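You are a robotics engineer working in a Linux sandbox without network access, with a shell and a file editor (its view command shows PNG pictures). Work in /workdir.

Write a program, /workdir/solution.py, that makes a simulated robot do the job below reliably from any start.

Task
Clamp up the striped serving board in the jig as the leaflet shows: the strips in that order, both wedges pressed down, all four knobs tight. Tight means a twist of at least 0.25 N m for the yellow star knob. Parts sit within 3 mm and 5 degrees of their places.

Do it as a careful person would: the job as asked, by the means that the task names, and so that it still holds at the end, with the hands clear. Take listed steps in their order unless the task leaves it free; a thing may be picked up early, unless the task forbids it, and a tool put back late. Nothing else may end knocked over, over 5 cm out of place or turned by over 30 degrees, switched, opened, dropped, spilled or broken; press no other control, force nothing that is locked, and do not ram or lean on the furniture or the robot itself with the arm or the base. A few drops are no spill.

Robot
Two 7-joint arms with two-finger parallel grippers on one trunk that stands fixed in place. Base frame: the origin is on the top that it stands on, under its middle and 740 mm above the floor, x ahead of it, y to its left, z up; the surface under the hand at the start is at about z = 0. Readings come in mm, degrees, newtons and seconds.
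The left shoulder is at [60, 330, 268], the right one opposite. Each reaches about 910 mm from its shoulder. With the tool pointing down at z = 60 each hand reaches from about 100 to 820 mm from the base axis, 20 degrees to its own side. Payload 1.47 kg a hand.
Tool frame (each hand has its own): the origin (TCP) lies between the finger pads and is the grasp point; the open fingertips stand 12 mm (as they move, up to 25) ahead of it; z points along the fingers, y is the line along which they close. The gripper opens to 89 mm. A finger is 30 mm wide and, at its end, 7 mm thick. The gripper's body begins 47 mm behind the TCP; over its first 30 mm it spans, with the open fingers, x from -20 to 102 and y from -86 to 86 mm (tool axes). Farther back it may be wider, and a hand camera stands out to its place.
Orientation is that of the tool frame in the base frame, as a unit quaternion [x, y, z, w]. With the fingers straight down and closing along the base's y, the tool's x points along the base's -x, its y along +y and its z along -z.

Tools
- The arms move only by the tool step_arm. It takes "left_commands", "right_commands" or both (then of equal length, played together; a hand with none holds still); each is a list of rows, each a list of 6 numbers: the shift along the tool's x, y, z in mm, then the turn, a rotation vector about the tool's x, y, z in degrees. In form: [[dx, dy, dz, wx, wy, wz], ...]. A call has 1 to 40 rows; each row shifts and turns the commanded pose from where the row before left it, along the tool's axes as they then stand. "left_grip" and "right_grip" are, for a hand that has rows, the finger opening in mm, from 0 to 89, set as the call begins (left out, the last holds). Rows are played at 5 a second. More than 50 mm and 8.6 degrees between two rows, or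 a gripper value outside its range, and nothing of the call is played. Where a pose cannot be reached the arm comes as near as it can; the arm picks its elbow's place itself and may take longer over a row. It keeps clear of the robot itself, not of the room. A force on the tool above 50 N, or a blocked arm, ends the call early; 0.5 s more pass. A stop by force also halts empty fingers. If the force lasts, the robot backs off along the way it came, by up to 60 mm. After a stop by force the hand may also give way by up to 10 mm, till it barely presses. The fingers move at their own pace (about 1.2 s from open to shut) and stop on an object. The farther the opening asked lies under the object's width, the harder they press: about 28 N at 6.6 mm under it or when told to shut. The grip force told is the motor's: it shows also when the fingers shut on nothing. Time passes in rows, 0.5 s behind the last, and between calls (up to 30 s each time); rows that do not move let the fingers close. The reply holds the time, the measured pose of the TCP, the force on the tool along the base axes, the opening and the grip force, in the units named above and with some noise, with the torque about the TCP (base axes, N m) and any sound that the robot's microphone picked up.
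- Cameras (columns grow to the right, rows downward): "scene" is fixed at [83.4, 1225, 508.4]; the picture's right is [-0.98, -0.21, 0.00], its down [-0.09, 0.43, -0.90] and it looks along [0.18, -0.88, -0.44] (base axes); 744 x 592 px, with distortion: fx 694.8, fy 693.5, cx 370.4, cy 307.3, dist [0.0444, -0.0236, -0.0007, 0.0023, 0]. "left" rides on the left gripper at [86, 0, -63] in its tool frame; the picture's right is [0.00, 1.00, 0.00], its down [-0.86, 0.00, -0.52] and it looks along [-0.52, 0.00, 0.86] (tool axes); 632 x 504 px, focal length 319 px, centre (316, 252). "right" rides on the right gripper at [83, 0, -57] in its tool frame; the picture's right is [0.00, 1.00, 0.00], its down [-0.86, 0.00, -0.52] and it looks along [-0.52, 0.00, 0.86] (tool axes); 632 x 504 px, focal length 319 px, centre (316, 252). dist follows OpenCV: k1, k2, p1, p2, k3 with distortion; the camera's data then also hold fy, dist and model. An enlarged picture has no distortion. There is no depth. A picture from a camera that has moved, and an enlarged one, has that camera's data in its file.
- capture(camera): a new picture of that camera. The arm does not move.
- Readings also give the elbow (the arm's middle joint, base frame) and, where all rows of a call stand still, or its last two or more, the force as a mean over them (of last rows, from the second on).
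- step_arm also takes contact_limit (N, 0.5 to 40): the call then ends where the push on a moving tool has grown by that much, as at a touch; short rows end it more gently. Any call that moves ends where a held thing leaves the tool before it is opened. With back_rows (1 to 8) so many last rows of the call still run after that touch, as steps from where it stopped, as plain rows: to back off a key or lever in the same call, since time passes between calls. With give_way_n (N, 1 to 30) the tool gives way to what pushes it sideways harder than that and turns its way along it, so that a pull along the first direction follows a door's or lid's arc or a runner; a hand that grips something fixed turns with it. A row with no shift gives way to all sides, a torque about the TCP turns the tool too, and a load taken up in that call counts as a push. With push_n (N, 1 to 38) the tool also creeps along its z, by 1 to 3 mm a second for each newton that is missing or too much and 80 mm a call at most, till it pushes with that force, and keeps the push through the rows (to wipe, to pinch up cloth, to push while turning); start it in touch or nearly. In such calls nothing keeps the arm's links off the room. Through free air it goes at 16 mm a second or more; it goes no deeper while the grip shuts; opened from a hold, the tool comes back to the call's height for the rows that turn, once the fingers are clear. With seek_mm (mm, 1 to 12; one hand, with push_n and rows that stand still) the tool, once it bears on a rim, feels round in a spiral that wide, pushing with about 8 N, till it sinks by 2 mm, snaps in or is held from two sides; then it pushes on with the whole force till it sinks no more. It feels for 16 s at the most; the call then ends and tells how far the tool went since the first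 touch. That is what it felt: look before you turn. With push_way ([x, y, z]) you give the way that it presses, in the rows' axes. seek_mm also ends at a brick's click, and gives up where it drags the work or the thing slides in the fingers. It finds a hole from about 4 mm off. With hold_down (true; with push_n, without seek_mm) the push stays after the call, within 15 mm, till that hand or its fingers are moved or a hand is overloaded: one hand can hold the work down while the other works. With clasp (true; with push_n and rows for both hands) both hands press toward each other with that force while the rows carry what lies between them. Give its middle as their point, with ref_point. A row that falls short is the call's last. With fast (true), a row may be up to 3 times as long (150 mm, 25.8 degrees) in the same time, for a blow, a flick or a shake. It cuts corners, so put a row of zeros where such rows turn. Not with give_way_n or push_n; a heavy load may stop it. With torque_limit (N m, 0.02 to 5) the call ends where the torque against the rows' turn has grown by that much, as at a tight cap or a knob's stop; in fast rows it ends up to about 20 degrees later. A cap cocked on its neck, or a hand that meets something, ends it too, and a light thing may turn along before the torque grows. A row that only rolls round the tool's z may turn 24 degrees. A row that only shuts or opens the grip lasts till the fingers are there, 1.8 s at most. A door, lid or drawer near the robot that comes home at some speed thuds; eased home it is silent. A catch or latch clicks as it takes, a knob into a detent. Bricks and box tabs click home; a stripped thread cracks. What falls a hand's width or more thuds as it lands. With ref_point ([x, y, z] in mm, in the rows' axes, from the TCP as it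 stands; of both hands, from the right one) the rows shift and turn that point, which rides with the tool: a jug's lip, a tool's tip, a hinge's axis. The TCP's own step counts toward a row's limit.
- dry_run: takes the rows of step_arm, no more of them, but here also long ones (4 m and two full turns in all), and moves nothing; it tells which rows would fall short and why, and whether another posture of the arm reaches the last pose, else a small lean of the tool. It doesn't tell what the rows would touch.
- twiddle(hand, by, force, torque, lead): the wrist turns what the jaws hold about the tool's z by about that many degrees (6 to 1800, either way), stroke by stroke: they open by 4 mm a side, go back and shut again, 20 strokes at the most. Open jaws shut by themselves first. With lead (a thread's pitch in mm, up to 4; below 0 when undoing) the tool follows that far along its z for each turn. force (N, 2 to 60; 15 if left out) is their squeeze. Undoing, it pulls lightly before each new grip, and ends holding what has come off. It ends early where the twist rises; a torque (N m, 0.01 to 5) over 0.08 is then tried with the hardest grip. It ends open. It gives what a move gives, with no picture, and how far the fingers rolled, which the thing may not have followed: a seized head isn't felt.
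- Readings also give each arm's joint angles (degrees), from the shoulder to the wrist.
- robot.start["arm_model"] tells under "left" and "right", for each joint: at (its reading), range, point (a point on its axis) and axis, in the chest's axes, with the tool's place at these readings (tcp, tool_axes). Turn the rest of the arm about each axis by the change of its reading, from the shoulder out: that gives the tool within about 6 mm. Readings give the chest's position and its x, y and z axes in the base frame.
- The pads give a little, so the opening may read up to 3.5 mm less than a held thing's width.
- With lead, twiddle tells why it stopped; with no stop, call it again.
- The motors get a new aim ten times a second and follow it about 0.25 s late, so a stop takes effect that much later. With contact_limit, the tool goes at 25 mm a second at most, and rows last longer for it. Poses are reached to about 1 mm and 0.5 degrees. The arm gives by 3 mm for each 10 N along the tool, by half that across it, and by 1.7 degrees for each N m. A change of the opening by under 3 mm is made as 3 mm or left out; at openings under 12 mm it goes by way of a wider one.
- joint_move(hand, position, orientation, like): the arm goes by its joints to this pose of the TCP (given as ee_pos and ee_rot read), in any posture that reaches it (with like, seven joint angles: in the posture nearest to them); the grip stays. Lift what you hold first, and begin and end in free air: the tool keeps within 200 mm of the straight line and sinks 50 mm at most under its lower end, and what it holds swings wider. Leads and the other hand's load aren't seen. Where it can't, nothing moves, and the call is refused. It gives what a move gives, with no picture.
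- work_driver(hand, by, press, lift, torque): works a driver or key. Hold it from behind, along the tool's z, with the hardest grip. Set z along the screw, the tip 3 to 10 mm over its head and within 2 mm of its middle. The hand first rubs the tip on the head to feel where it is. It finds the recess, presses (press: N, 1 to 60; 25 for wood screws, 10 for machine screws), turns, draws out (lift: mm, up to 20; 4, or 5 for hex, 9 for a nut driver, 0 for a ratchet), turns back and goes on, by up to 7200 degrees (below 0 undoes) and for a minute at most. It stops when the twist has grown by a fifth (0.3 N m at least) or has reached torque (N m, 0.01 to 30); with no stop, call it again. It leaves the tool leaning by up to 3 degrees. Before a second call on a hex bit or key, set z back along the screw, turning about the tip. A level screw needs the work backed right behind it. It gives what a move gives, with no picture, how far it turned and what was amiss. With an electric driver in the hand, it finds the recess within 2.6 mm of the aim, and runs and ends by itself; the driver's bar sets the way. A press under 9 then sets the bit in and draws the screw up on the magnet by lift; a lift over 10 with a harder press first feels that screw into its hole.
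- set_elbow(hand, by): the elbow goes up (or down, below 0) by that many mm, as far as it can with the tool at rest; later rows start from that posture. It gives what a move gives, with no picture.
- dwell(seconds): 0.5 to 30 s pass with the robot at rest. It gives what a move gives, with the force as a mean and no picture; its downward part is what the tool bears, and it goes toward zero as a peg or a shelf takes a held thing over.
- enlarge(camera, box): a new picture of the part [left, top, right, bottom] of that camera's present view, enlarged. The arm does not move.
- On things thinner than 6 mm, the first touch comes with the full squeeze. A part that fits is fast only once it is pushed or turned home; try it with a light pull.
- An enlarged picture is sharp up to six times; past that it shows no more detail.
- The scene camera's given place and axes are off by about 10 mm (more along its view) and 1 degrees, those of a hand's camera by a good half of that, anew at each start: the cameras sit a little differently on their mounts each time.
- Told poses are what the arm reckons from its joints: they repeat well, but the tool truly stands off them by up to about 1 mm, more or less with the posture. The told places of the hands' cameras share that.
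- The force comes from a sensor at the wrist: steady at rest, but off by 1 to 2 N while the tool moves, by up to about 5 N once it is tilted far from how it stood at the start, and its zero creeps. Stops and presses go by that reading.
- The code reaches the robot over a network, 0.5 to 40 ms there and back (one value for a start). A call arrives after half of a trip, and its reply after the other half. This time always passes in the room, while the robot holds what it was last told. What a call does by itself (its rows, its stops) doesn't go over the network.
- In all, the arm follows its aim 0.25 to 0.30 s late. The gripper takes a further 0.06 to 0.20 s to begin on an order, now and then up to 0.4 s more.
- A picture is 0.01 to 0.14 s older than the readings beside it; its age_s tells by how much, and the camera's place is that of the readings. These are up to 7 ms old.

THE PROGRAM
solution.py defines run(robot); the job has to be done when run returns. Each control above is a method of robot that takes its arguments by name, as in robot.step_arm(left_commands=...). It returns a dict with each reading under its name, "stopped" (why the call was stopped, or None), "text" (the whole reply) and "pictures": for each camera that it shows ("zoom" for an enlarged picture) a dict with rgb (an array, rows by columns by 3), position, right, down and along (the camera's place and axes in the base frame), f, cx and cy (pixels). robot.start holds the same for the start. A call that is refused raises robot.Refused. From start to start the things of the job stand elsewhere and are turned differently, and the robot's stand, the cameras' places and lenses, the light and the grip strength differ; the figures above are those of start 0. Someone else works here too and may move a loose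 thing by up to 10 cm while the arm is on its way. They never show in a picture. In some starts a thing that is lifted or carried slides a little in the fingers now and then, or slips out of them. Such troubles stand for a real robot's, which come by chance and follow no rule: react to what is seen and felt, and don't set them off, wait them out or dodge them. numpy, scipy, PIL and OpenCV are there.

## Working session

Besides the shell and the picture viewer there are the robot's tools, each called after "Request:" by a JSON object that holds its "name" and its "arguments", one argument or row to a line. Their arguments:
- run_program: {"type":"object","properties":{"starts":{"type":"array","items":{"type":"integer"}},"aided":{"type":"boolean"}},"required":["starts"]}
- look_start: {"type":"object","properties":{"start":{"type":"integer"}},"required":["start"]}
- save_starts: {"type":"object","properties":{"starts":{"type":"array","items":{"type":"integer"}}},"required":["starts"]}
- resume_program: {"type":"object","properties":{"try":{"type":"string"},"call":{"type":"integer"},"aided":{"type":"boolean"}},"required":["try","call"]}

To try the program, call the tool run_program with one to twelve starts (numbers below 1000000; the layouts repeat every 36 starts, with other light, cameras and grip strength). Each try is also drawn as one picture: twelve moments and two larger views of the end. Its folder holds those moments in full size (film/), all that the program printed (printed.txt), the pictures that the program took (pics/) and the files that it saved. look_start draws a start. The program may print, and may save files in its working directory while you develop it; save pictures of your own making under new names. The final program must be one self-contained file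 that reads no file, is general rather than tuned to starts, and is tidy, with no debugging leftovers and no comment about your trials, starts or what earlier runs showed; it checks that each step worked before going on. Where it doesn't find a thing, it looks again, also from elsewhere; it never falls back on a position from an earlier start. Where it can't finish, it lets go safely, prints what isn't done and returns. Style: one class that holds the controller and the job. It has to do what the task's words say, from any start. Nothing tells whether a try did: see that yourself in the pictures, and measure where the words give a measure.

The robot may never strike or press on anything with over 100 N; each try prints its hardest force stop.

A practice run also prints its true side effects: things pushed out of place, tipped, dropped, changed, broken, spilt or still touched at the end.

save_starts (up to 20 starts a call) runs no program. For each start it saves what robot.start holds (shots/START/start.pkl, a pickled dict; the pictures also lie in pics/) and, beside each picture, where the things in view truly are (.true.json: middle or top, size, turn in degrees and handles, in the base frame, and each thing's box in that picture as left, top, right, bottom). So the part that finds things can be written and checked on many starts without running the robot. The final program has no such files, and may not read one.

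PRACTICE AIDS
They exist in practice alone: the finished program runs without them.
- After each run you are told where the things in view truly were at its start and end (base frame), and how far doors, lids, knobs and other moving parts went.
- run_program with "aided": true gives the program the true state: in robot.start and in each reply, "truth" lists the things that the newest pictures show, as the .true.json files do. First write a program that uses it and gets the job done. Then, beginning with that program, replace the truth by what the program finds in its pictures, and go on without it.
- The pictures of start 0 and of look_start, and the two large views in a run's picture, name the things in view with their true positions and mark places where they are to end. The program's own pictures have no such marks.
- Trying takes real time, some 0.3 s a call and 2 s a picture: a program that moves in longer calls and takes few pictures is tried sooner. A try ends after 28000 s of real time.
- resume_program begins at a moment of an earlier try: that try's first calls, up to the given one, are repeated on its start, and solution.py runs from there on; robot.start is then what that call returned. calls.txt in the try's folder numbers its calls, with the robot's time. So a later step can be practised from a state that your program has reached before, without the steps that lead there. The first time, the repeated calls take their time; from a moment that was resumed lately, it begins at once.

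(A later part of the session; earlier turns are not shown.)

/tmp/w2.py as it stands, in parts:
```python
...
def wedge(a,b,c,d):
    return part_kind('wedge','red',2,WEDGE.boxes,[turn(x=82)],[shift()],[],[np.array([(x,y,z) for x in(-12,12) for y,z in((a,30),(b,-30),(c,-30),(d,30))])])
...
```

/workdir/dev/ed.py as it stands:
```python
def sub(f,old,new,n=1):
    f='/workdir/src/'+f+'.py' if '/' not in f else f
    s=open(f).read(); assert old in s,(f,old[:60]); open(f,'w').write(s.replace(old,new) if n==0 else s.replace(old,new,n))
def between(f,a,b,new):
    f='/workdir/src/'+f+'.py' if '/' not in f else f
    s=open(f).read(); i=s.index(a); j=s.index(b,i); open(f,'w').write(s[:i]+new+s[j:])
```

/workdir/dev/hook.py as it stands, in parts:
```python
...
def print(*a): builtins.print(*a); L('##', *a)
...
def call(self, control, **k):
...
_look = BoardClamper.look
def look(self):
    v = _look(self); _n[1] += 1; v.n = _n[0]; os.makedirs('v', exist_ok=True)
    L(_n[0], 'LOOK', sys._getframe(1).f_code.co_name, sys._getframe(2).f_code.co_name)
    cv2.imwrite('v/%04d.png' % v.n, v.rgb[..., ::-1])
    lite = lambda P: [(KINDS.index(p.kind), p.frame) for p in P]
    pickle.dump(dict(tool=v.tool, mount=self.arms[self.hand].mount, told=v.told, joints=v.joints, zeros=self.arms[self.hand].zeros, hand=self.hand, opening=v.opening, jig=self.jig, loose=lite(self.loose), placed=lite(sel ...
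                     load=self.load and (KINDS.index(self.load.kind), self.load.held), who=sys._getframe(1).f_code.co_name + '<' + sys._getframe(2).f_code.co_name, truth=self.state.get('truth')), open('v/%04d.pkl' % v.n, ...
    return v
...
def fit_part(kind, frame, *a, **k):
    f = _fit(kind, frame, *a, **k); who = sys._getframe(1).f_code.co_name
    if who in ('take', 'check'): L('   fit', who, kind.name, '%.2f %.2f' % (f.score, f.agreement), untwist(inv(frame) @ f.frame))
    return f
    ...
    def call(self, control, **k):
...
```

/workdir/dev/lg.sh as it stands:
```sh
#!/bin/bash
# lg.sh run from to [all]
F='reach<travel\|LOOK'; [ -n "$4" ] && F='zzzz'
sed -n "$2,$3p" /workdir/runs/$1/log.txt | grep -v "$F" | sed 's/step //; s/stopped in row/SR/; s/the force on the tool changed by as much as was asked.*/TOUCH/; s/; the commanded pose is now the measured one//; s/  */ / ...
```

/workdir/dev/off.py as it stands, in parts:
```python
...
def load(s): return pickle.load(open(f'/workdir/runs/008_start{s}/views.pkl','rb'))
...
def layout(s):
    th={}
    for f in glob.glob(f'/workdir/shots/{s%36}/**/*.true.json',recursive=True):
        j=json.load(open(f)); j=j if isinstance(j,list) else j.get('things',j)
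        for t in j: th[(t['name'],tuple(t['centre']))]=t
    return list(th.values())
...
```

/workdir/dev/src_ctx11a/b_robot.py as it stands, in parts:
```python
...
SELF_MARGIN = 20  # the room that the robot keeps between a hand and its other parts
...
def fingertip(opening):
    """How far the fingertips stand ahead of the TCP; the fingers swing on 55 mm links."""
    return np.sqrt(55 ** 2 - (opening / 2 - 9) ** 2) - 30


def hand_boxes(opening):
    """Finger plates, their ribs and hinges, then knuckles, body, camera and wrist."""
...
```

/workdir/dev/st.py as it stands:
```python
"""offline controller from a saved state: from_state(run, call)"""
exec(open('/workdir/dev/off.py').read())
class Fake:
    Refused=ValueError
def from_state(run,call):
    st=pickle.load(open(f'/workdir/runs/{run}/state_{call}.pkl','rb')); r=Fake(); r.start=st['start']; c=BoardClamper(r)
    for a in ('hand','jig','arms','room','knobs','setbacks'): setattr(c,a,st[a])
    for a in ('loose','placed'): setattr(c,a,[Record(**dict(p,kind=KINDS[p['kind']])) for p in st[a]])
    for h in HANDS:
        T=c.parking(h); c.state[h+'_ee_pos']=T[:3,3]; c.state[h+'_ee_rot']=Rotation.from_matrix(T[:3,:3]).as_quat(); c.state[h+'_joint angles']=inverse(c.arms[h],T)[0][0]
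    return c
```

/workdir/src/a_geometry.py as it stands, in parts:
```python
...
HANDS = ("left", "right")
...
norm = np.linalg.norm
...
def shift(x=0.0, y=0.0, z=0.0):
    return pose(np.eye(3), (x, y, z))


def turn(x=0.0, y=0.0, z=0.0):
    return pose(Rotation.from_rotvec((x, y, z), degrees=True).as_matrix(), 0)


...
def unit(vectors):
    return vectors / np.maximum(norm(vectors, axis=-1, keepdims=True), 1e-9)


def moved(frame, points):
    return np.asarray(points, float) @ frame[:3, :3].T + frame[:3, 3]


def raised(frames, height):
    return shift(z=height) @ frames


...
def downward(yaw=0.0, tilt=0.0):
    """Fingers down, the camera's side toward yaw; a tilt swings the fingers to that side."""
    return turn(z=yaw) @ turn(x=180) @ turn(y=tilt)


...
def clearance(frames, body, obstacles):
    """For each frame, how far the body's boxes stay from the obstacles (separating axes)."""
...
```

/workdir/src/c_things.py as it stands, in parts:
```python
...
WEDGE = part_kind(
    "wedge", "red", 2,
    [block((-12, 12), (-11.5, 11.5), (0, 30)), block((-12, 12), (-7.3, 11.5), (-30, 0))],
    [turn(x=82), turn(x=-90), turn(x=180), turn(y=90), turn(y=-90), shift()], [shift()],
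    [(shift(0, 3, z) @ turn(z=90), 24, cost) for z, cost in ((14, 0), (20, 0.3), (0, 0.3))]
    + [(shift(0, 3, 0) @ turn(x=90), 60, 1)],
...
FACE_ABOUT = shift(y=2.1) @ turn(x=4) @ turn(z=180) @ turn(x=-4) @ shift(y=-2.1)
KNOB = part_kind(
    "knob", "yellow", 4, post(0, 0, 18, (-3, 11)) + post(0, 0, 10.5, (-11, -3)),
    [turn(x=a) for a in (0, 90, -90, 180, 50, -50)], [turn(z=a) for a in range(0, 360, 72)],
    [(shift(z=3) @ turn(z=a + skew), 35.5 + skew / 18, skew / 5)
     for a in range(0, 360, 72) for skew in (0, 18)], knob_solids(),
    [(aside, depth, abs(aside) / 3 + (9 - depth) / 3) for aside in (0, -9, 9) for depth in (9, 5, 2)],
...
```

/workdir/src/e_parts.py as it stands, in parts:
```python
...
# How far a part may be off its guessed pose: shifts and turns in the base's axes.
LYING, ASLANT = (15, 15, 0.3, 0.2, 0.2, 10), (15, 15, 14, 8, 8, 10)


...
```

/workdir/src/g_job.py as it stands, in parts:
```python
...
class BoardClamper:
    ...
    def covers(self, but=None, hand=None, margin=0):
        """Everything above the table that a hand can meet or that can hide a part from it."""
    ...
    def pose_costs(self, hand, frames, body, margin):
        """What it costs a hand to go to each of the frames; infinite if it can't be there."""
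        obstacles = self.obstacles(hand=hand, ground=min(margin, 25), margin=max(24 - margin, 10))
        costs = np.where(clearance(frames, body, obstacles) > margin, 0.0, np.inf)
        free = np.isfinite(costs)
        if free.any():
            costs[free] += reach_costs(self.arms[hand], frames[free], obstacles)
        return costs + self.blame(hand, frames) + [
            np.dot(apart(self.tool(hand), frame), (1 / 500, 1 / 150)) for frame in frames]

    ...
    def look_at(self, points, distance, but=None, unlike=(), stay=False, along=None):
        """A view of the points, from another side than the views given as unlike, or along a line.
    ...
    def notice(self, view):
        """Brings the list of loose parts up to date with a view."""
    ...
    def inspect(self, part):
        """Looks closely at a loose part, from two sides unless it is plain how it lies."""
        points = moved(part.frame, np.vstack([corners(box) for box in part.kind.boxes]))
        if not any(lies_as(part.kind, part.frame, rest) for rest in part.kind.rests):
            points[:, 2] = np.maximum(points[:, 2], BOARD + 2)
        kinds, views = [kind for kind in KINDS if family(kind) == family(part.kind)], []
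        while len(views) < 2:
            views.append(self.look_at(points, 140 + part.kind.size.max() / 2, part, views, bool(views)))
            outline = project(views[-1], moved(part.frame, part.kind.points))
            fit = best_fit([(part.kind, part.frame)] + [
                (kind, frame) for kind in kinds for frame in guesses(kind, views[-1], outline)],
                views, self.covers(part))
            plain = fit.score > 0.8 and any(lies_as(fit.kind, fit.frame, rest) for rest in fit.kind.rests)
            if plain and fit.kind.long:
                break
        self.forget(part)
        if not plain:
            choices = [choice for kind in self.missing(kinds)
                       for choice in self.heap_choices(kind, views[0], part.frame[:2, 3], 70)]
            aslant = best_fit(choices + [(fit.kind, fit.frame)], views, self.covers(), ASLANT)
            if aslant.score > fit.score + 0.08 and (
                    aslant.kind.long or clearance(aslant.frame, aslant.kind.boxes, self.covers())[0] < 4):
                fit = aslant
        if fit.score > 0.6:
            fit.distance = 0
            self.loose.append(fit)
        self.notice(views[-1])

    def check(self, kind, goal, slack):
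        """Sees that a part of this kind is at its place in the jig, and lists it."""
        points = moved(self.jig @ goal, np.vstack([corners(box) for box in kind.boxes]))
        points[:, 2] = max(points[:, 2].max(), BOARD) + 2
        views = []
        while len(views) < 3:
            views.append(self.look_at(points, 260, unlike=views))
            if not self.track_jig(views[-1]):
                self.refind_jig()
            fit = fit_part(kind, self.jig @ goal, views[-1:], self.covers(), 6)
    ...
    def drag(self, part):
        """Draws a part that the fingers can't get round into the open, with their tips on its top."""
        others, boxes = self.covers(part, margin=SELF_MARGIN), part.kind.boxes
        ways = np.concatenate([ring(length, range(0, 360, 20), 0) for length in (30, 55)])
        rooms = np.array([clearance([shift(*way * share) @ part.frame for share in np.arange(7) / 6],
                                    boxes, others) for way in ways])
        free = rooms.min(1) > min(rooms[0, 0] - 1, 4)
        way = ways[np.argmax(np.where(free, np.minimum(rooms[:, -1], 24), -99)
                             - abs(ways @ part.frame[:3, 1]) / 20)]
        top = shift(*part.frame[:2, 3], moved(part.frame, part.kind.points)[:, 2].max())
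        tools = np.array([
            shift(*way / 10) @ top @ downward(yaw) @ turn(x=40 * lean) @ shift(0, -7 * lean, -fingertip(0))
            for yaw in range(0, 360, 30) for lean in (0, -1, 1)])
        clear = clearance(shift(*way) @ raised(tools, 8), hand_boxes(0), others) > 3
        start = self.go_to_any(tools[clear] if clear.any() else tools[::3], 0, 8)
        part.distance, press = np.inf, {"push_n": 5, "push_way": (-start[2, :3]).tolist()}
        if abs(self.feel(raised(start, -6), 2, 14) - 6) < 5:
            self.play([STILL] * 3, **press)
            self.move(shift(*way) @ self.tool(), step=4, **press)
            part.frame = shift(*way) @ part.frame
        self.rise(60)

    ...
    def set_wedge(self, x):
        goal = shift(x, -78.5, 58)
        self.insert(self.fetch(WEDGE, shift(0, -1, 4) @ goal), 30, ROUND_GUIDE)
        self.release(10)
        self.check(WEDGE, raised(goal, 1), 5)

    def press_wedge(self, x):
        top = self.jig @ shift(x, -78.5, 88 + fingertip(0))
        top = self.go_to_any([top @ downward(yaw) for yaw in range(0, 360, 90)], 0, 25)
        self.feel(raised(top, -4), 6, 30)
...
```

```bash
cd /workdir; cat > /tmp/mv.py <<'E'
exec(open('/workdir/dev/off.py').read())
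import re
for run in sys.argv[1:]:
    last=None; print(run)
    for l in open(run+'/log.txt'):
        m=re.match(r'(\d+) (\d+)/\d+ (\w) (\w+) .*? p (\[.*?\])',l)
        if m: last=(m.group(4),np.array(eval(m.group(5))),l); continue
        m=re.match(r'(\d+) LOOK (\w+)',l)
        if m and int(m.group(1))<76:
            d=pickle.load(open(run+'/v/%04d.pkl'%int(m.group(1)),'rb'))
            print(m.group(1),d['hand'][0],last[0],d['told'][:3,3]-last[1],np.round(d['joints']))
E
python3 /tmp/mv.py runs/039_start39 runs/039_start6; python3 dev/sv.py runs/039_start39 /tmp/a.jpg 2 1 67 69
```

```text
runs/039_start39
12 l join [0. 0. 0.] [ 10.   1.  38.  84. -15. 110. 135.]
14 l join [0. 0. 0.] [-13. -38.   2. 122. -18.  92.  78.]
17 l join [0. 0. 0.] [ -10.   -3.   -4.  148.   55.   65. -141.]
20 l join [0. 0. 0.] [ 55.  24.   0.  66.  -6.  98. -35.]
22 l join [0. 0. 0.] [ 6.  7. -1. 89.  1. 94.  5.]
25 l join [0. 0. 0.] [ 74. -24.   7. 155. -59.  57. 118.]
28 l join [0. 0. 0.] [  23.   38.    8.   78.   12.   95. -152.]
31 l join [0. 0. 0.] [  34.  -50.    0.  140.   -9.   86. -115.]
33 l join [0. 0. 0.] [  0. -28.   1. 155.  12.  49. 113.]
36 l join [0. 0. 0.] [ -56.  -30.   -5.  140.   39.   97. -125.]
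39 l join [0. 0. 0.] [ -14.   20.    7.   72.   12.  120. -154.]
47 r join [0. 0. 0.] [ 41. -17.   3. 102. -14. 108. 131.]
50 r join [0. 0. 0.] [ 59.  42.   2.  66.   2.  67. -30.]
53 r join [0. 0. 0.] [   3.    9.   -0.  102.   43.   96. -124.]
57 r join [0. 0. 0.] [ 78. -15.   6. 146. -59.  60. 120.]
60 r join [0. 0. 0.] [ 55.  25.   3.  83.   5.  64. 145.]
62 r join [0. 0. 0.] [ 33.  32.   4.  53.   4. 103.  37.]
64 r join [0. 0. 0.] [ 56.  -2.  12. 101. -10.  82. -81.]
67 r join [0. 0. 0.] [  36.   56.   12.   46.   -1.  112. -164.]
69 r join [0. 0. 0.] [ 68.  28.  -2.  63. -12.  74.  39.]
73 r join [0. 0. 0.] [  37.    7.    4.  137.   92.   35. -129.]
runs/039_start6
11 l join [0. 0. 0.] [ 39.   1.   8.  84. -14. 110. 135.]
13 l join [0. 0. 0.] [ 40. -18.   3. 103. -14. 108. 130.]
16 l join [0. 0. 0.] [ 58.  43.   2.  66.   1.  67. -31.]
19 l join [0. 0. 0.] [   2.  -26.   -3.  140.   51.   75. -109.]
22 l join [0. 0. 0.] [  71.   15.   -0.   82.   -6.   76. -139.]
25 l join [0. 0. 0.] [ 69.  -7.  -6. 145. -56.  39. 107.]
28 l join [0. 0. 0.] [  28.   46.    6.   50.   15.  114. -144.]
30 l join [0. 0. 0.] [ 34.  33.   0.  52.   6. 103.  35.]
33 l join [0. 0. 0.] [ 51.  16.   1. 109.   8.  48. 137.]
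35 l join [0. 0. 0.] [ 66.  27.   0.  64. -12.  73.  38.]
37 l join [0. 0. 0.] [ 46.   3.   4.  92.   5.  83. -71.]
44 r join [0. 0. 0.] [-12. -26.   2. 111. -18. 101. 108.]
47 r join [0. 0. 0.] [ 48.  36.   1.  48.  -2. 107. -12.]
51 r join [0. 0. 0.] [ -39.  -20.   -3.  164.   56.   64. -140.]
54 r join [0. 0. 0.] [ 61.  31.  -7.  98. -24.  94. 152.]
57 r join [0. 0. 0.] [  -6.   46.    7.   43.   25.  132. -139.]
60 r join [0. 0. 0.] [  62.  -26.    1.  125.   -9.   76. -115.]
62 r join [0. 0. 0.] [ 52. -60.   7. 151. -25.  70.  62.]
65 r join [0. 0. 0.] [-1. -0. -3. 98.  4. 92. 25.]
68 r join [0. 0. 0.] [  1. -31.   0. 156.  11.  50. 114.]
70 r join [0. 0. 0.] [ 39. -14.  -2. 141. -13.  54. -75.]
73 r join [0. 0. 0.] [ 91. -70.   2. 171.   2.  89.   1.]
```

View /tmp/a.jpg

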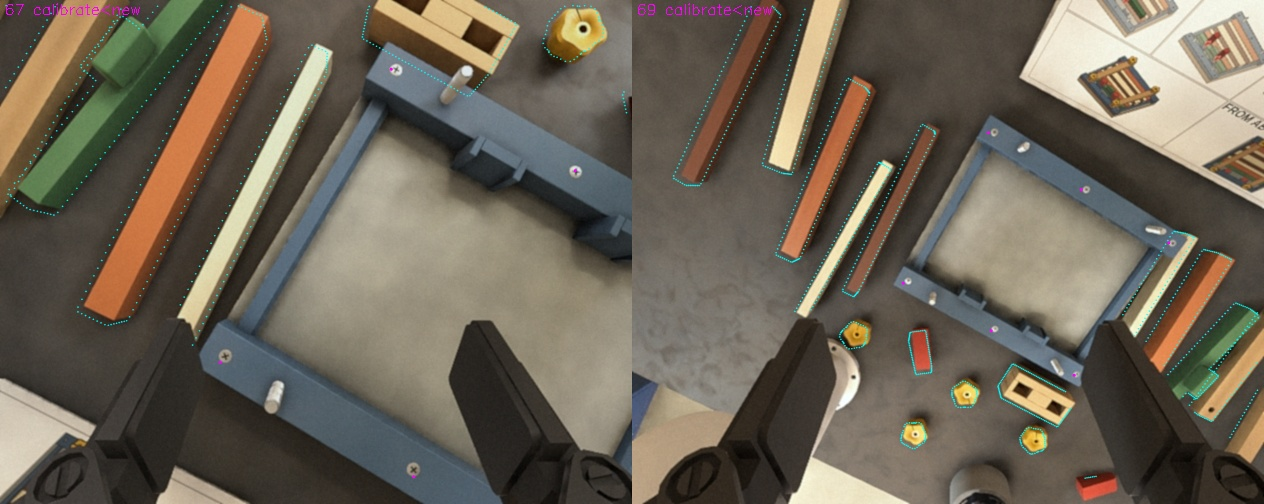

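```bash
cd /workdir; cat > /tmp/mv2.py <<'E'
import re,glob,numpy as np
np.set_printoptions(suppress=True,precision=2,linewidth=170)
D=[];Q=[]
for f in glob.glob('/workdir/runs/03[7-9]_*/log.txt'):
    last=None
    for l in open(f):
        m=re.match(r'(\d+) (\d+)/\d+ (\w) (\w+) (\w+).*? p (\[.*?\]).* q \[(.*?)\]',l)
        if not m: continue
        cur=(m.group(3),m.group(4),m.group(5),np.array(eval(m.group(6))),np.array(m.group(7).split(),float))
        if last and last[0]==cur[0] and last[1]=='join' and cur[2]=='grip': D.append(np.linalg.norm(cur[3]-last[3])); Q.append(abs(cur[4]-last[4]))
        last=cur
print(len(D),np.percentile(D,(10,50,90,99,100))); print(np.mean(np.array(Q)>0,0))
E
python3 /tmp/mv2.py; sed -n 1,12p runs/039_start39/calls.txt | cut -c1-200; ls runs/039_start39/pics | head -5; cat runs/039_start39/pics/$(ls runs/039_start39/pics | grep json | sed -n 20p) | head -c 900
```

```text
1215 [0.1  0.3  1.04 1.61 1.87]
[0.04 0.07 0.04 0.08 0.05 0.08 0.11]
1 1.0 s step_arm
2 2.7 s step_arm
3 4.5 s joint_move
4 6.2 s joint_move
5 8.6 s joint_move
6 10.9 s joint_move
7 13.2 s joint_move
8 14.9 s joint_move
9 16.4 s joint_move
10 18.7 s joint_move
11 20.5 s joint_move
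12 20.6 s capture
000_left.json
000_left.png
000_right.json
000_right.png
000_scene.json
{"position": [615.6, 19.6, 385.3], "right": [-0.0019, -1.0, -0.0003], "down": [-0.7533, 0.0012, 0.6576], "along": [-0.6576, 0.0015, -0.7533], "f": 319.2, "cx": 316.0, "cy": 252.0, "age_s": 0.081}
```

```bash
cd /workdir; python3 - <<'E'
exec(open('dev/ed.py').read())
sub('g_job','''    def look(self):
        self.call("capture"''','''    def look(self):
        self.call("dwell", seconds=0.5)  # a picture is older than its readings, so the arm has to be at rest
        self.call("capture"''')
sub('g_job','''            shift(*way / 10) @ top @ downward(yaw) @ turn(x=40 * lean) @ shift(0, -7 * lean, -fingertip(0))
            for yaw in range(0, 360, 30) for lean in (0, -1, 1)])''','''            shift(*6 * unit(way)) @ top @ downward(yaw) @ turn(x=42 * lean)
            @ shift(0, -7 * lean, -fingertip(0)) for yaw in range(0, 360, 15) for lean in (0, -1, 1)])''')
sub('g_job','''        if fit.score > 0.6:
            fit.distance = 0
            self.loose.append(fit)
        self.notice(views[-1])
''','''        if fit.score > 0.6:
            fit.distance = 0
            self.loose.append(fit)
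        self.notice(views[-1])
        if fit.score > 0.6 and fit.kind is WEDGE and self.faces_about(fit):
            fit.frame = fit.frame @ FACE_ABOUT

    def faces_about(self, wedge):
        """Whether a view from its side shows that a wedge's flat face is where its sloped one was seen."""
        view = self.look_at(moved(wedge.frame, WEDGE.points), 150, wedge, along=wedge.frame[:3, 0])
        seen, other = (fit_part(WEDGE, frame, [view], self.covers(wedge), 6, UPRIGHT).score
                       for frame in (wedge.frame, wedge.frame @ FACE_ABOUT))
        return other > max(seen + 0.06, 0.7)
''')
sub('e_parts','LYING, ASLANT = (15, 15, 0.3, 0.2, 0.2, 10), (15, 15, 14, 8, 8, 10)','LYING, ASLANT = (15, 15, 0.3, 0.2, 0.2, 10), (15, 15, 14, 8, 8, 10)\nUPRIGHT = (15, 15, 2, 0.2, 0.2, 10)')
sub('g_job','''        self.check(WEDGE, raised(goal, 1), 5)
''','''        self.check(WEDGE, raised(goal, 1), 5)
        if self.faces_about(self.placed[-1]):
            self.loose.append(Record(kind=WEDGE, frame=self.placed.pop().frame @ FACE_ABOUT, distance=0))
            raise RuntimeError("the wedge sits back to front")
''')
sub('/workdir/dev/hook.py',"if who in ('take', 'check')","if who in ('take', 'check') or sys._getframe(2).f_code.co_name == 'faces_about'")
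E
cat > /tmp/t1.py <<'E'
exec(open('/workdir/dev/st.py').read())
for run in ('039_start42','039_start6','039_start3','039_start39'):
    f=sorted(glob.glob(f'/workdir/runs/{run}/state_*.pkl'),key=lambda f:int(f.split('_')[-1][:-4]))[1]
    c=from_state(run,f.split('_')[-1][:-4])
    part=min((p for p in c.loose if p.kind is KNOB),key=lambda p:min(norm(p.frame[:2,3]-(60,s*330)) for s in (1,-1)))
    t=min((t for t in layout(int(run.split('start')[1])) if 'knob' in t['name']),key=lambda t:norm(t['centre']-part.frame[:3,3]))
    for d in (0,-1.5,-3):
        part.frame[:2,3]=t['centre'][:2]; col=np.array([60,330*np.sign(t['centre'][1])]); part.frame[:2,3]+=d*unit(part.frame[:2,3]-col)
        def gta(frames,opening,height):
            for h in HANDS:
                costs=c.pose_costs(h,raised(np.array(frames),height),hand_boxes(opening),3)
                print(run,d,h,np.isfinite(costs).sum(),np.sort(costs)[:3],frames[costs.argmin()][:3,3],end=' | ')
            print(); raise RuntimeError
        c.go_to_any=gta
        try: c.drag(part)
        except RuntimeError: pass
E
python3 /tmp/t1.py
```

```text
039_start42 0 left 4 [2.67 3.05 3.12] [  54.81 -231.44   44.71] | 039_start42 0 right 4 [2.25 2.37 2.4 ] [  54.81 -231.44   44.71] | 
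039_start42 -1.5 left 4 [2.67 3.06 3.13] [  54.94 -232.93   44.71] | 039_start42 -1.5 right 4 [2.26 2.38 2.46] [  54.94 -232.93   44.71] | 
039_start42 -3 left 2 [2.67 3.13  inf] [  55.07 -234.43   44.71] | 039_start42 -3 right 2 [2.27 2.39  inf] [  55.07 -234.43   44.71] | 
039_start6 0 left 6 [2.67 3.06 3.13] [  56.9  -231.44   44.72] | 039_start6 0 right 6 [2.13 2.25 2.36] [  54.04 -231.06   44.72] | 
039_start6 -1.5 left 0 [inf inf inf] [  39.69 -239.64   44.72] | 039_start6 -1.5 right 0 [inf inf inf] [  39.69 -239.64   44.72] | 
039_start6 -3 left 0 [inf inf inf] [  39.82 -241.14   44.72] | 039_start6 -3 right 0 [inf inf inf] [  39.82 -241.14   44.72] | 
039_start3 0 left 3 [1.87 2.38 3.15] [175.19 313.46  44.71] | 039_start3 0 right 0 [inf inf inf] [165.64 296.92  44.71] | 
039_start3 -1.5 left 3 [1.88 2.44 3.21] [173.72 313.76  44.71] | 039_start3 -1.5 right 0 [inf inf inf] [164.17 297.21  44.71] | 
039_start3 -3 left 1 [1.89  inf  inf] [172.25 314.05  44.71] | 039_start3 -3 right 0 [inf inf inf] [162.7  297.51  44.71] | 
039_start39 0 left 4 [1.87 2.39 2.76] [175.19 313.46  44.71] | 039_start39 0 right 0 [inf inf inf] [165.64 296.92  44.71] | 
039_start39 -1.5 left 4 [1.88 2.45 2.77] [173.72 313.76  44.71] | 039_start39 -1.5 right 0 [inf inf inf] [164.17 297.21  44.71] | 
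039_start39 -3 left 2 [1.89 2.78  inf] [172.25 314.05  44.71] | 039_start39 -3 right 0 [inf inf inf] [162.7  297.51  44.71] | 
```

```bash
cd /workdir; python3 - <<'E'
exec(open('dev/ed.py').read())
between('g_job','        way = ways[np.argmax(np.where(free','        clear = clearance(shift(*way)','''        gain = np.minimum(rooms[:, [2, 6]], 24).sum(1) - abs(ways @ part.frame[:3, 1]) / 10 * part.kind.long
        way = ways[np.argmax(np.where(free, gain - norm(ways, axis=1) / 20, -99))]
        top = shift(*part.frame[:2, 3], moved(part.frame, part.kind.points)[:, 2].max())
        tools = np.array([top @ downward(yaw) @ shift(y=6 * lean) @ turn(x=42 * lean)
                          @ shift(0, -7 * lean, -fingertip(0))
                          for yaw in range(0, 360, 15) for lean in (0, -1, 1)])
''')
E
sed -i 's/        try: c.drag(part)/        try: c.drag(part)/' /tmp/t1.py; python3 /tmp/t1.py; grep -n "def drag" -A26 src/g_job.py
```

```text
039_start42 0 left 4 [2.67 3.09 3.13] [  57.41 -231.55   44.71] | 039_start42 0 right 4 [2.25 2.36 2.4 ] [  57.41 -231.55   44.71] | 
039_start42 -1.5 left 2 [2.67 3.13  inf] [  57.54 -233.04   44.71] | 039_start42 -1.5 right 2 [2.26 2.38  inf] [  57.54 -233.04   44.71] | 
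039_start42 -3 left 2 [2.68 3.13  inf] [  57.66 -234.54   44.71] | 039_start42 -3 right 2 [2.27 2.39  inf] [  57.66 -234.54   44.71] | 
039_start6 0 left 4 [2.68 3.08 3.13] [  57.41 -231.55   44.72] | 039_start6 0 right 4 [2.25 2.36 2.41] [  57.41 -231.55   44.72] | 
039_start6 -1.5 left 2 [2.68 3.13  inf] [  57.54 -233.04   44.72] | 039_start6 -1.5 right 2 [2.26 2.38  inf] [  57.54 -233.04   44.72] | 
039_start6 -3 left 2 [2.68 3.14  inf] [  57.66 -234.54   44.72] | 039_start6 -3 right 2 [2.27 2.39  inf] [  57.66 -234.54   44.72] | 
039_start3 0 left 3 [1.86 2.37 3.14] [174.75 318.52  44.71] | 039_start3 0 right 0 [inf inf inf] [160.   292.97  44.71] | 
039_start3 -1.5 left 1 [1.87  inf  inf] [173.28 318.81  44.71] | 039_start3 -1.5 right 0 [inf inf inf] [158.53 293.26  44.71] | 
039_start3 -3 left 0 [inf inf inf] [157.06 293.56  44.71] | 039_start3 -3 right 0 [inf inf inf] [157.06 293.56  44.71] | 
039_start39 0 left 4 [1.86 2.37 2.74] [174.75 318.52  44.71] | 039_start39 0 right 0 [inf inf inf] [160.   292.97  44.71] | 
039_start39 -1.5 left 2 [1.87 2.75  inf] [173.28 318.81  44.71] | 039_start39 -1.5 right 0 [inf inf inf] [158.53 293.26  44.71] | 
039_start39 -3 left 0 [inf inf inf] [157.06 293.56  44.71] | 039_start39 -3 right 0 [inf inf inf] [157.06 293.56  44.71] | 
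673:    def drag(self, part):
674-        """Draws a part that the fingers can't get round into the open, with their tips on its top."""
675-        others, boxes = self.covers(part, margin=SELF_MARGIN), part.kind.boxes
676-        ways = np.concatenate([ring(length, range(0, 360, 20), 0) for length in (30, 55)])
677-        rooms = np.array([clearance([shift(*way * share) @ part.frame for share in np.arange(7) / 6],
678-                                    boxes, others) for way in ways])
679-        free = rooms.min(1) > min(rooms[0, 0] - 1, 4)
680-        gain = np.minimum(rooms[:, [2, 6]], 24).sum(1) - abs(ways @ part.frame[:3, 1]) / 10 * part.kind.long
681-        way = ways[np.argmax(np.where(free, gain - norm(ways, axis=1) / 20, -99))]
682-        top = shift(*part.frame[:2, 3], moved(part.frame, part.kind.points)[:, 2].max())
683-        tools = np.array([top @ downward(yaw) @ shift(y=6 * lean) @ turn(x=42 * lean)
684-                          @ shift(0, -7 * lean, -fingertip(0))
685-                          for yaw in range(0, 360, 15) for lean in (0, -1, 1)])
686-        clear = clearance(shift(*way) @ raised(tools, 8), hand_boxes(0), others) > 3
687-        start = self.go_to_any(tools[clear] if clear.any() else tools[::3], 0, 8)
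688-        part.distance, press = np.inf, {"push_n": 5, "push_way": (-start[2, :3]).tolist()}
689-        if abs(self.feel(raised(start, -6), 2, 14) - 6) < 5:
690-            self.play([STILL] * 3, **press)
691-            self.move(shift(*way) @ self.tool(), step=4, **press)
692-            part.frame = shift(*way) @ part.frame
693-        self.rise(60)
694-
695-    def hand_over(self):
696-        """Passes a bar that lay on its side to the other hand, which grips its other two faces."""
697-        giver, taker, load, kind = self.hand, other_hand(self.hand), self.load, self.load.kind
698-        lean = turn(x=-45 * np.sign(self.arms[giver].point[0][1]))
699-        tools = np.array([shift(380, 0, 250) @ turn(z=yaw) @ lean @ downward(camera)
```

```bash
cd /workdir; python3 - <<'E'
exec(open('dev/ed.py').read())
sub('g_job','margin=max(24 - margin, 10))','margin=max(SELF_MARGIN - margin, 10))')
E
python3 /tmp/t1.py | cut -c1-75; grep -n "^## \|====" runs/038_start21/log.txt | sed -n 1,60p | cut -c1-120
```

```text
039_start42 0 left 4 [2.67 3.09 3.13] [  57.41 -231.55   44.71] | 039_start
039_start42 -1.5 left 4 [2.67 3.1  3.13] [  57.54 -233.04   44.71] | 039_st
039_start42 -3 left 4 [2.68 3.11 3.13] [  57.66 -234.54   44.71] | 039_star
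039_start6 0 left 4 [2.68 3.08 3.13] [  57.41 -231.55   44.72] | 039_start6
039_start6 -1.5 left 4 [2.68 3.09 3.13] [  57.54 -233.04   44.72] | 039_sta
039_start6 -3 left 4 [2.68 3.1  3.14] [  57.66 -234.54   44.72] | 039_start
039_start3 0 left 3 [1.86 2.24 3.  ] [174.75 318.52  44.71] | 039_start3 0 
039_start3 -1.5 left 3 [1.87 2.29 3.06] [173.28 318.81  44.71] | 039_start3
039_start3 -3 left 3 [1.88 2.35 3.11] [171.81 319.1   44.71] | 039_start3 -
039_start39 0 left 4 [1.86 2.24 2.74] [174.75 318.52  44.71] | 039_start39 
039_start39 -1.5 left 4 [1.87 2.3  2.75] [173.28 318.81  44.71] | 039_start
039_start39 -3 left 4 [1.88 2.35 2.76] [171.81 319.1   44.71] | 039_start39
1:==== Finding the jig and the parts () call 0
108:==== Laying strip 1 (0,) call 101
155:==== Laying strip 2 (1,) call 132
202:==== Laying strip 3 (2,) call 163
224:## Laying strip 3: the part slipped out of the fingers.
300:==== Laying strip 4 (3,) call 230
348:==== Laying strip 5 (4,) call 262
395:==== Laying strip 6 (5,) call 293
463:==== Laying strip 7 (6,) call 342
511:==== Laying the pressure bar () call 374
550:==== Setting a wedge (-50,) call 400
577:## Setting a wedge: INJECTED drop.
596:## Setting a wedge: the wedge isn't where it was seen.
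645:==== Setting a wedge (50,) call 469
727:==== Pressing a wedge (-50,) call 532
734:==== Pressing a wedge (50,) call 537
742:==== Laying an oak bar (-96,) call 543
767:## Laying an oak bar: INJECTED drop.
897:## Laying an oak bar: the oak bar doesn't go in.
933:## Laying an oak bar: INJECTED drop.
1055:## Laying an oak bar: the oak bar doesn't go in.
1189:## Laying an oak bar: the oak bar doesn't go in.
1324:## Laying an oak bar: the oak bar doesn't go in.
1373:## Laying an oak bar: neither hand gets there.
1411:## Laying an oak bar: the part slipped out of the fingers.
1463:==== Laying an oak bar (96,) call 1113
1523:==== Starting a knob ((-96, -108),) call 1155
1556:==== Running a knob down ((-96, -108), 1400) call 1179
1578:==== Starting a knob ((-96, 108),) call 1200
1626:## Starting a knob: INJECTED drop.
1659:## Starting a knob: INJECTED drop.
1699:==== Running a knob down ((-96, 108),) call 1293
1731:==== Running a knob down ((-96, -108),) call 1324
1744:==== Starting a knob ((96, -108),) call 1334
1778:==== Running a knob down ((96, -108), 1400) call 1361
1800:==== Starting a knob ((96, 108),) call 1382
1857:==== Running a knob down ((96, 108),) call 1424
1889:==== Running a knob down ((96, -108),) call 1455
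1911:==== Pressing a wedge again (-50,) call 1474
1920:==== Pressing a wedge again (50,) call 1481
1929:==== Tightening the knobs () call 1488
2158:==== Standing back () call 1673
```

```bash
cd /workdir; W=190 dev/lg.sh 038_start21 767 900 | grep -v "swing<\|rise<" | head -70
```

```text
## Laying an oak bar: INJECTED drop.
560 924/869 l grip<recover 1 {'left_grip': 42.6} p [432.5,346.4,181.5] F [-0.1,0.0,-0.2] T0.00,-0.02,0.00 o 42.2 q [ -2 -15 0 141 0 54 -2] 
561 925/869 l recover 3 p [432.5,346.3,211.0] F [0.0,0.0,-0.4] T-0.01,0.00,0.00 o 42.2 q [ -2 -17 0 137 0 59 -2] 
563 928/871 l grip<look_at<look_over<scan 1 {'left_grip': 89.0} p [400.4,337.0,308.9] F [0.0,0.2,0.4] T-0.02,0.02,0.00 o 89.0 q [ -1 -44 0 146 1 57 -1] 
 plan ('oak bar',array([ 406.7,-276.4,9. ]),'left',1.9,'direct',array([ -0. ,-0. ,18.8,0. ,180. ,0. ]))
 inspect knob(94,148,11) knob(59,241,11) knob(215,245,11) STND(211,125,15) oak (278,276,9) knob(206,15,11) oak (408,-276,9)
 plan ('oak bar',array([ 407.7,-276.2,9. ]),'left',1.9,'direct',array([ -0. ,-0. ,18.8,0. ,180. ,0. ]))
570 939/880 l grip<take<take<fetch 1 {'left_grip': 45.0} p [369.5,-284.3,185.3] F [0.3,0.1,0.3] T-0.01,0.05,0.00 o 44.8 q [ 70 40 -2 69 -19 63 76] 
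 fit take oak bar 0.83 0.98 [ 1.5 -0. 0. -0. 0.1 0.1]
573 942/882 l reach<take<take<fetch 2 p [407.6,-275.5,66.3] F [0.3,-0.1,-0.2] T0.01,0.04,0.01 o 44.8 q [59 58 1 54 0 67 17] 
574 943/882 l feel<take<take<fetch 5 {'contact': 6} p [407.7,-276.0,51.6] F [0.1,-0.2,0.1] T0.02,0.00,0.01 o 44.8 q [59 59 1 54 -1 65 17] 
575 946/884 l feel<take<take<fetch 14 {'contact': 6} p [408.8,-276.4,26.7] F [-0.1,-0.1,0.1] T0.00,-0.01,0.01 o 44.8 q [59 61 1 55 -1 63 17] 
 feel 0.4
576 948/885 l grip<take<take<fetch 1 {'left_grip': 20.0} p [408.3,-275.6,26.7] F [0.3,-0.2,0.0] T0.01,0.04,0.01 o 28.2 q [59 61 1 55 -1 62 17] 
 0.05
 0.02
 take [ -0.2 -0. 19.2 0. 179.8 0. ]
578 949/887 l reach<lift<fetch<lay_oak_bar 4 p [408.5,-276.0,81.8] F [0.1,-0.4,-1.1] T0.05,0.00,0.01 o 28.2 q [59 57 1 53 -1 68 17] 
 track_jig (False,array([0.,0.,0.]))
 track_jig (True,array([-0. ,-0.8,0.2]))
587 965/902 l reach<lower<insert<lay_oak_bar 3 p [388.5,346.1,124.8] F [-5.2,-0.4,15.7] T0.02,0.09,0.03 o 28.2 q [ -3 -18 0 154 0 43 -3] 
588 966/904 l reach<lower<insert<lay_oak_bar 2 p [388.8,345.8,120.3] F [-2.5,-0.4,20.5] T0.00,0.13,0.14 o 28.2 q [ -2 -17 0 154 0 42 -2] 
589 966/905 l reach<lower<insert<lay_oak_bar 2 p [388.8,345.8,120.2] F [-0.6,-2.0,25.3] T-0.04,0.10,0.03 o 28.2 q [ -2 -17 0 154 0 42 -3] 
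590 967/907 l lower<insert<lay_oak_bar 2 p [388.8,345.9,120.2] F [-0.7,-2.1,25.3] T-0.02,0.07,0.03 o 28.2 q [ -2 -17 0 154 0 42 -3] 
591 968/908 l feel<lower<insert<lay_oak_bar 10 {'contact': 5} p [388.8,345.7,120.6] F [-1.6,-0.6,3.3] T0.00,0.12,0.01 o 28.2 q [ -2 -18 0 154 0 42 -3] SR 3 (left hand): TOUCH
 feel 17.9
592 970/910 l lower<insert<lay_oak_bar 2 p [388.9,345.7,120.6] F [-1.5,-0.4,3.7] T-0.02,0.10,0.02 o 28.2 q [ -2 -17 0 154 0 42 -3] 
594 971/912 l reach<lower<insert<lay_oak_bar 2 p [388.8,346.7,125.7] F [-0.1,-0.1,-1.2] T0.01,-0.02,0.02 o 28.2 q [ -3 -18 0 153 0 44 -2] 
595 972/912 l lower<insert<lay_oak_bar 2 p [388.8,346.6,125.8] F [0.1,-0.2,-1.3] T0.02,0.00,0.02 o 28.2 q [ -3 -18 0 153 0 44 -2] 
596 974/915 l feel<lower<insert<lay_oak_bar 13 {'contact': 5} p [390.0,345.9,120.7] F [0.6,-0.4,0.5] T0.02,0.06,0.02 o 28.2 q [ -2 -17 0 154 0 43 -3] SR 6 (left hand): TOUCH
 feel 17.8
597 975/916 l lower<insert<lay_oak_bar 2 p [389.2,346.1,120.4] F [-0.4,-0.1,-0.5] T0.06,0.04,0.02 o 28.2 q [ -2 -17 0 154 0 43 -3] 
599 977/918 l reach<lower<insert<lay_oak_bar 2 p [384.4,345.9,125.0] F [0.0,-0.2,-1.1] T0.03,-0.01,0.02 o 28.2 q [ -3 -19 0 154 0 44 -2] 
600 978/918 l lower<insert<lay_oak_bar 2 p [384.6,345.9,125.1] F [0.1,-0.2,-1.0] T0.03,0.02,0.02 o 28.2 q [ -3 -19 0 154 0 44 -2] 
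601 979/920 l feel<lower<insert<lay_oak_bar 13 {'contact': 5} p [384.1,346.2,120.7] F [0.1,-0.2,0.1] T0.05,-0.06,0.02 o 28.2 q [ -3 -18 0 155 0 43 -2] SR 5 (left hand): TOUCH
 feel 17.8
602 980/921 l lower<insert<lay_oak_bar 2 p [383.9,346.2,120.7] F [-0.1,-0.4,0.3] T0.01,-0.05,0.02 o 28.2 q [ -3 -18 0 155 0 43 -2] 
604 982/923 l reach<lower<insert<lay_oak_bar 2 p [387.8,343.6,125.1] F [-0.2,-0.3,-1.0] T0.03,-0.04,0.02 o 28.2 q [ -2 -18 0 154 0 44 -2] 
605 983/924 l lower<insert<lay_oak_bar 2 p [387.7,343.7,125.1] F [-0.2,-0.1,-0.9] T0.00,-0.04,0.02 o 28.2 q [ -2 -18 0 154 0 44 -2] 
606 984/925 l feel<lower<insert<lay_oak_bar 13 {'contact': 5} p [388.7,344.4,121.3] F [-0.3,-0.5,0.1] T0.09,0.01,0.01 o 28.2 q [ -2 -17 0 154 0 43 -2] SR 5 (left hand): TOUCH
 feel 18.5
607 985/927 l lower<insert<lay_oak_bar 2 p [388.2,343.9,121.3] F [0.3,0.0,-0.2] T0.03,0.02,0.00 o 28.2 q [ -2 -17 0 154 0 43 -2] 
609 987/928 l reach<lower<insert<lay_oak_bar 2 p [385.3,347.9,126.8] F [0.0,-0.1,-1.0] T0.00,-0.02,0.01 o 28.2 q [ -3 -19 0 154 0 45 -2] 
610 988/929 l lower<insert<lay_oak_bar 2 p [385.1,347.9,126.5] F [0.0,-0.2,-1.3] T0.01,-0.02,0.01 o 28.2 q [ -3 -19 0 154 0 45 -2] 
611 990/931 l feel<lower<insert<lay_oak_bar 13 {'contact': 5} p [386.2,347.9,120.8] F [0.3,0.0,-0.1] T0.03,-0.06,0.03 o 28.2 q [ -3 -18 0 154 0 43 -2] SR 6 (left hand): TOUCH
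 feel 17.9
612 991/932 l lower<insert<lay_oak_bar 2 p [384.8,348.0,120.8] F [0.0,-0.5,-0.2] T0.00,-0.01,0.01 o 28.2 q [ -3 -18 0 154 0 43 -2] 
614 992/934 l reach<lower<insert<lay_oak_bar 2 p [388.3,348.2,126.1] F [-0.2,-0.2,-1.1] T0.02,-0.04,0.02 o 28.2 q [ -3 -18 0 154 0 44 -3] 
615 993/935 l lower<insert<lay_oak_bar 2 p [388.3,348.3,126.1] F [-0.3,-0.2,-0.9] T0.02,-0.05,0.01 o 28.2 q [ -3 -18 0 154 0 44 -3] 
616 995/937 l feel<lower<insert<lay_oak_bar 13 {'contact': 5} p [388.3,348.3,120.7] F [-0.2,-0.1,0.5] T0.05,0.12,0.01 o 28.2 q [ -3 -17 0 154 0 43 -3] SR 6 (left hand): TOUCH
 feel 17.9
617 996/938 l lower<insert<lay_oak_bar 2 p [388.4,348.3,120.7] F [0.0,-0.2,0.4] T0.06,0.11,0.02 o 28.2 q [ -3 -17 0 154 0 43 -3] 
619 998/940 l reach<lower<insert<lay_oak_bar 2 p [384.7,344.3,124.9] F [0.0,-0.3,-0.9] T0.04,-0.01,0.01 o 28.2 q [ -2 -19 0 154 0 44 -2] 
620 999/941 l lower<insert<lay_oak_bar 2 p [384.8,344.4,125.0] F [-0.1,-0.4,-0.8] T0.05,-0.03,0.02 o 28.2 q [ -2 -19 0 154 0 44 -2] 
621 1000/943 l feel<lower<insert<lay_oak_bar 13 {'contact': 5} p [385.3,344.3,121.1] F [-0.6,-0.3,0.4] T0.03,-0.06,0.00 o 28.2 q [ -2 -18 0 154 0 43 -2] SR 5 (left hand): TOUCH
 feel 18.2
622 1001/944 l lower<insert<lay_oak_bar 2 p [384.5,344.0,121.2] F [0.4,0.4,-0.1] T-0.01,0.00,0.01 o 28.2 q [ -2 -18 0 154 0 43 -2] 
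624 1003/946 l reach<lower<insert<lay_oak_bar 2 p [392.1,345.9,126.2] F [0.0,-0.1,-1.1] T0.00,-0.01,0.01 o 28.2 q [ -2 -17 0 153 0 44 -2] 
625 1004/947 l lower<insert<lay_oak_bar 2 p [392.0,345.8,126.1] F [-0.1,-0.3,-1.2] T0.03,-0.04,0.01 o 28.2 q [ -2 -17 0 153 0 44 -2] 
626 1006/949 l feel<lower<insert<lay_oak_bar 13 {'contact': 5} p [392.5,345.7,120.5] F [-0.3,-0.3,0.5] T0.01,0.04,0.01 o 28.2 q [ -2 -16 0 153 0 43 -2] SR 6 (left hand): TOUCH
 feel 17.7
627 1007/951 l lower<insert<lay_oak_bar 2 p [391.3,346.1,120.7] F [0.4,-0.5,0.1] T-0.04,-0.02,0.01 o 28.2 q [ -2 -17 0 154 0 43 -2] 
629 1008/952 l reach<lower<insert<lay_oak_bar 2 p [381.4,346.3,125.7] F [0.1,0.1,-0.8] T-0.04,0.01,0.02 o 28.2 q [ -3 -19 0 155 0 44 -2] 
630 1009/953 l lower<insert<lay_oak_bar 2 p [381.5,346.3,125.7] F [0.2,-0.2,-0.8] T0.01,0.02,0.02 o 28.2 q [ -3 -19 0 155 0 44 -2] 
631 1011/957 l feel<lower<insert<lay_oak_bar 13 {'contact': 5} p [382.1,346.3,120.5] F [0.0,0.0,-0.4] T0.00,-0.04,0.00 o 28.2 q [ -3 -18 0 155 0 43 -2] SR 6 (left hand): TOUCH
 feel 17.6
632 1012/958 l lower<insert<lay_oak_bar 2 p [381.2,345.9,120.6] F [0.1,0.3,0.1] T0.01,-0.03,0.02 o 28.2 q [ -3 -19 0 155 0 43 -2] 
634 1014/960 l reach<lower<insert<lay_oak_bar 2 p [389.9,342.1,125.7] F [-0.1,-0.3,-0.8] T0.03,-0.03,0.02 o 28.2 q [ -2 -18 0 153 0 44 -2] 
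635 1015/961 l lower<insert<lay_oak_bar 2 p [389.7,342.2,125.6] F [0.1,-0.4,-0.9] T0.04,0.00,0.01 o 28.2 q [ -2 -18 0 153 0 44 -2] 
636 1016/963 l feel<lower<insert<lay_oak_bar 13 {'contact': 5} p [390.1,342.9,121.1] F [-0.3,0.0,0.5] T0.06,-0.02,0.02 o 28.2 q [ -2 -17 0 154 0 43 -2] SR 5 (left hand): TOUCH
```

```bash
cd /workdir; sed -n 767,790p runs/038_start21/log.txt | grep LOOK; grep -n "LOOK" runs/038_start21/log.txt | awk -F: '$1>765 && $1<1420' | cut -d: -f2 | tr '\n' ';'; python3 dev/sv.py runs/038_start21 /tmp/a.jpg 2 1 564 $(sed -n 790,800p runs/038_start21/log.txt | grep LOOK | head -1 | cut -d' ' -f1); python3 - <<'E'
import pickle
d=pickle.load(open('/workdir/runs/038_start21/v/0564.pkl','rb')); print([t for t in d['truth'] if 'oak' in t['name'] or 'jig' in t['name']])
E
```

```text
564 LOOK look_at look_over
569 LOOK look_at inspect
572 LOOK take new
577 LOOK take new
564 LOOK look_at look_over;569 LOOK look_at inspect;572 LOOK take new;577 LOOK take new;583 LOOK hover fetch;585 LOOK look_at refind_jig;675 LOOK look_at look_over;678 LOOK look_at inspect;681 LOOK take new;686 LOOK take new;694 LOOK look_at look_over;696 LOOK look_at inspect;699 LOOK take new;704 LOOK take new;709 LOOK hover fetch;798 LOOK look_at look_over;800 LOOK look_at inspect;803 LOOK take new;808 LOOK take new;813 LOOK hover fetch;815 LOOK look_at refind_jig;906 LOOK look_at look_over;911 LOOK look_at inspect;913 LOOK look_at inspect;916 LOOK take new;921 LOOK take new;925 LOOK hover fetch;1015 LOOK look_at look_over;1017 LOOK look_at look_over;1020 LOOK look_at look_over;1022 LOOK look_at look_over;1026 LOOK look_at look_over;1030 LOOK look_at look_over;1033 LOOK look_at inspect;1035 LOOK look_at inspect;1041 LOOK look_at look_over;1045 LOOK look_at look_over;1047 LOOK look_at look_over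;1051 LOOK look_at look_over;1055 LOOK look_at look_over;1060 LOOK look_at look_over;1063 LOOK look_at inspect;1065 LOOK look_at inspect;1069 LOOK take new;1074 LOOK take new;1080 LOOK look_at look_over;1082 LOOK look_at inspect;[{'name': 'clamping jig', 'centre': [387.0, 250.0, 40.0], 'size': [300.0, 246.0, 79.0], 'yaw': -90.0, 'tilt': 0, 'foot_top_z': [0.0, 79.0]}, {'name': 'oak clamping bar', 'centre': [391.0, 345.0, 88.0], 'size': [28.0, 248.0, 18.0], 'yaw': -90.0, 'tilt': 0, 'foot_top_z': [79.0, 97.0]}, {'name': 'oak clamping bar', 'centre': [408.0, -276.0, 9.0], 'size': [28.0, 248.0, 18.0], 'yaw': -134.0, 'tilt': 0, 'foot_top_z': [0.0, 18.0]}]
```

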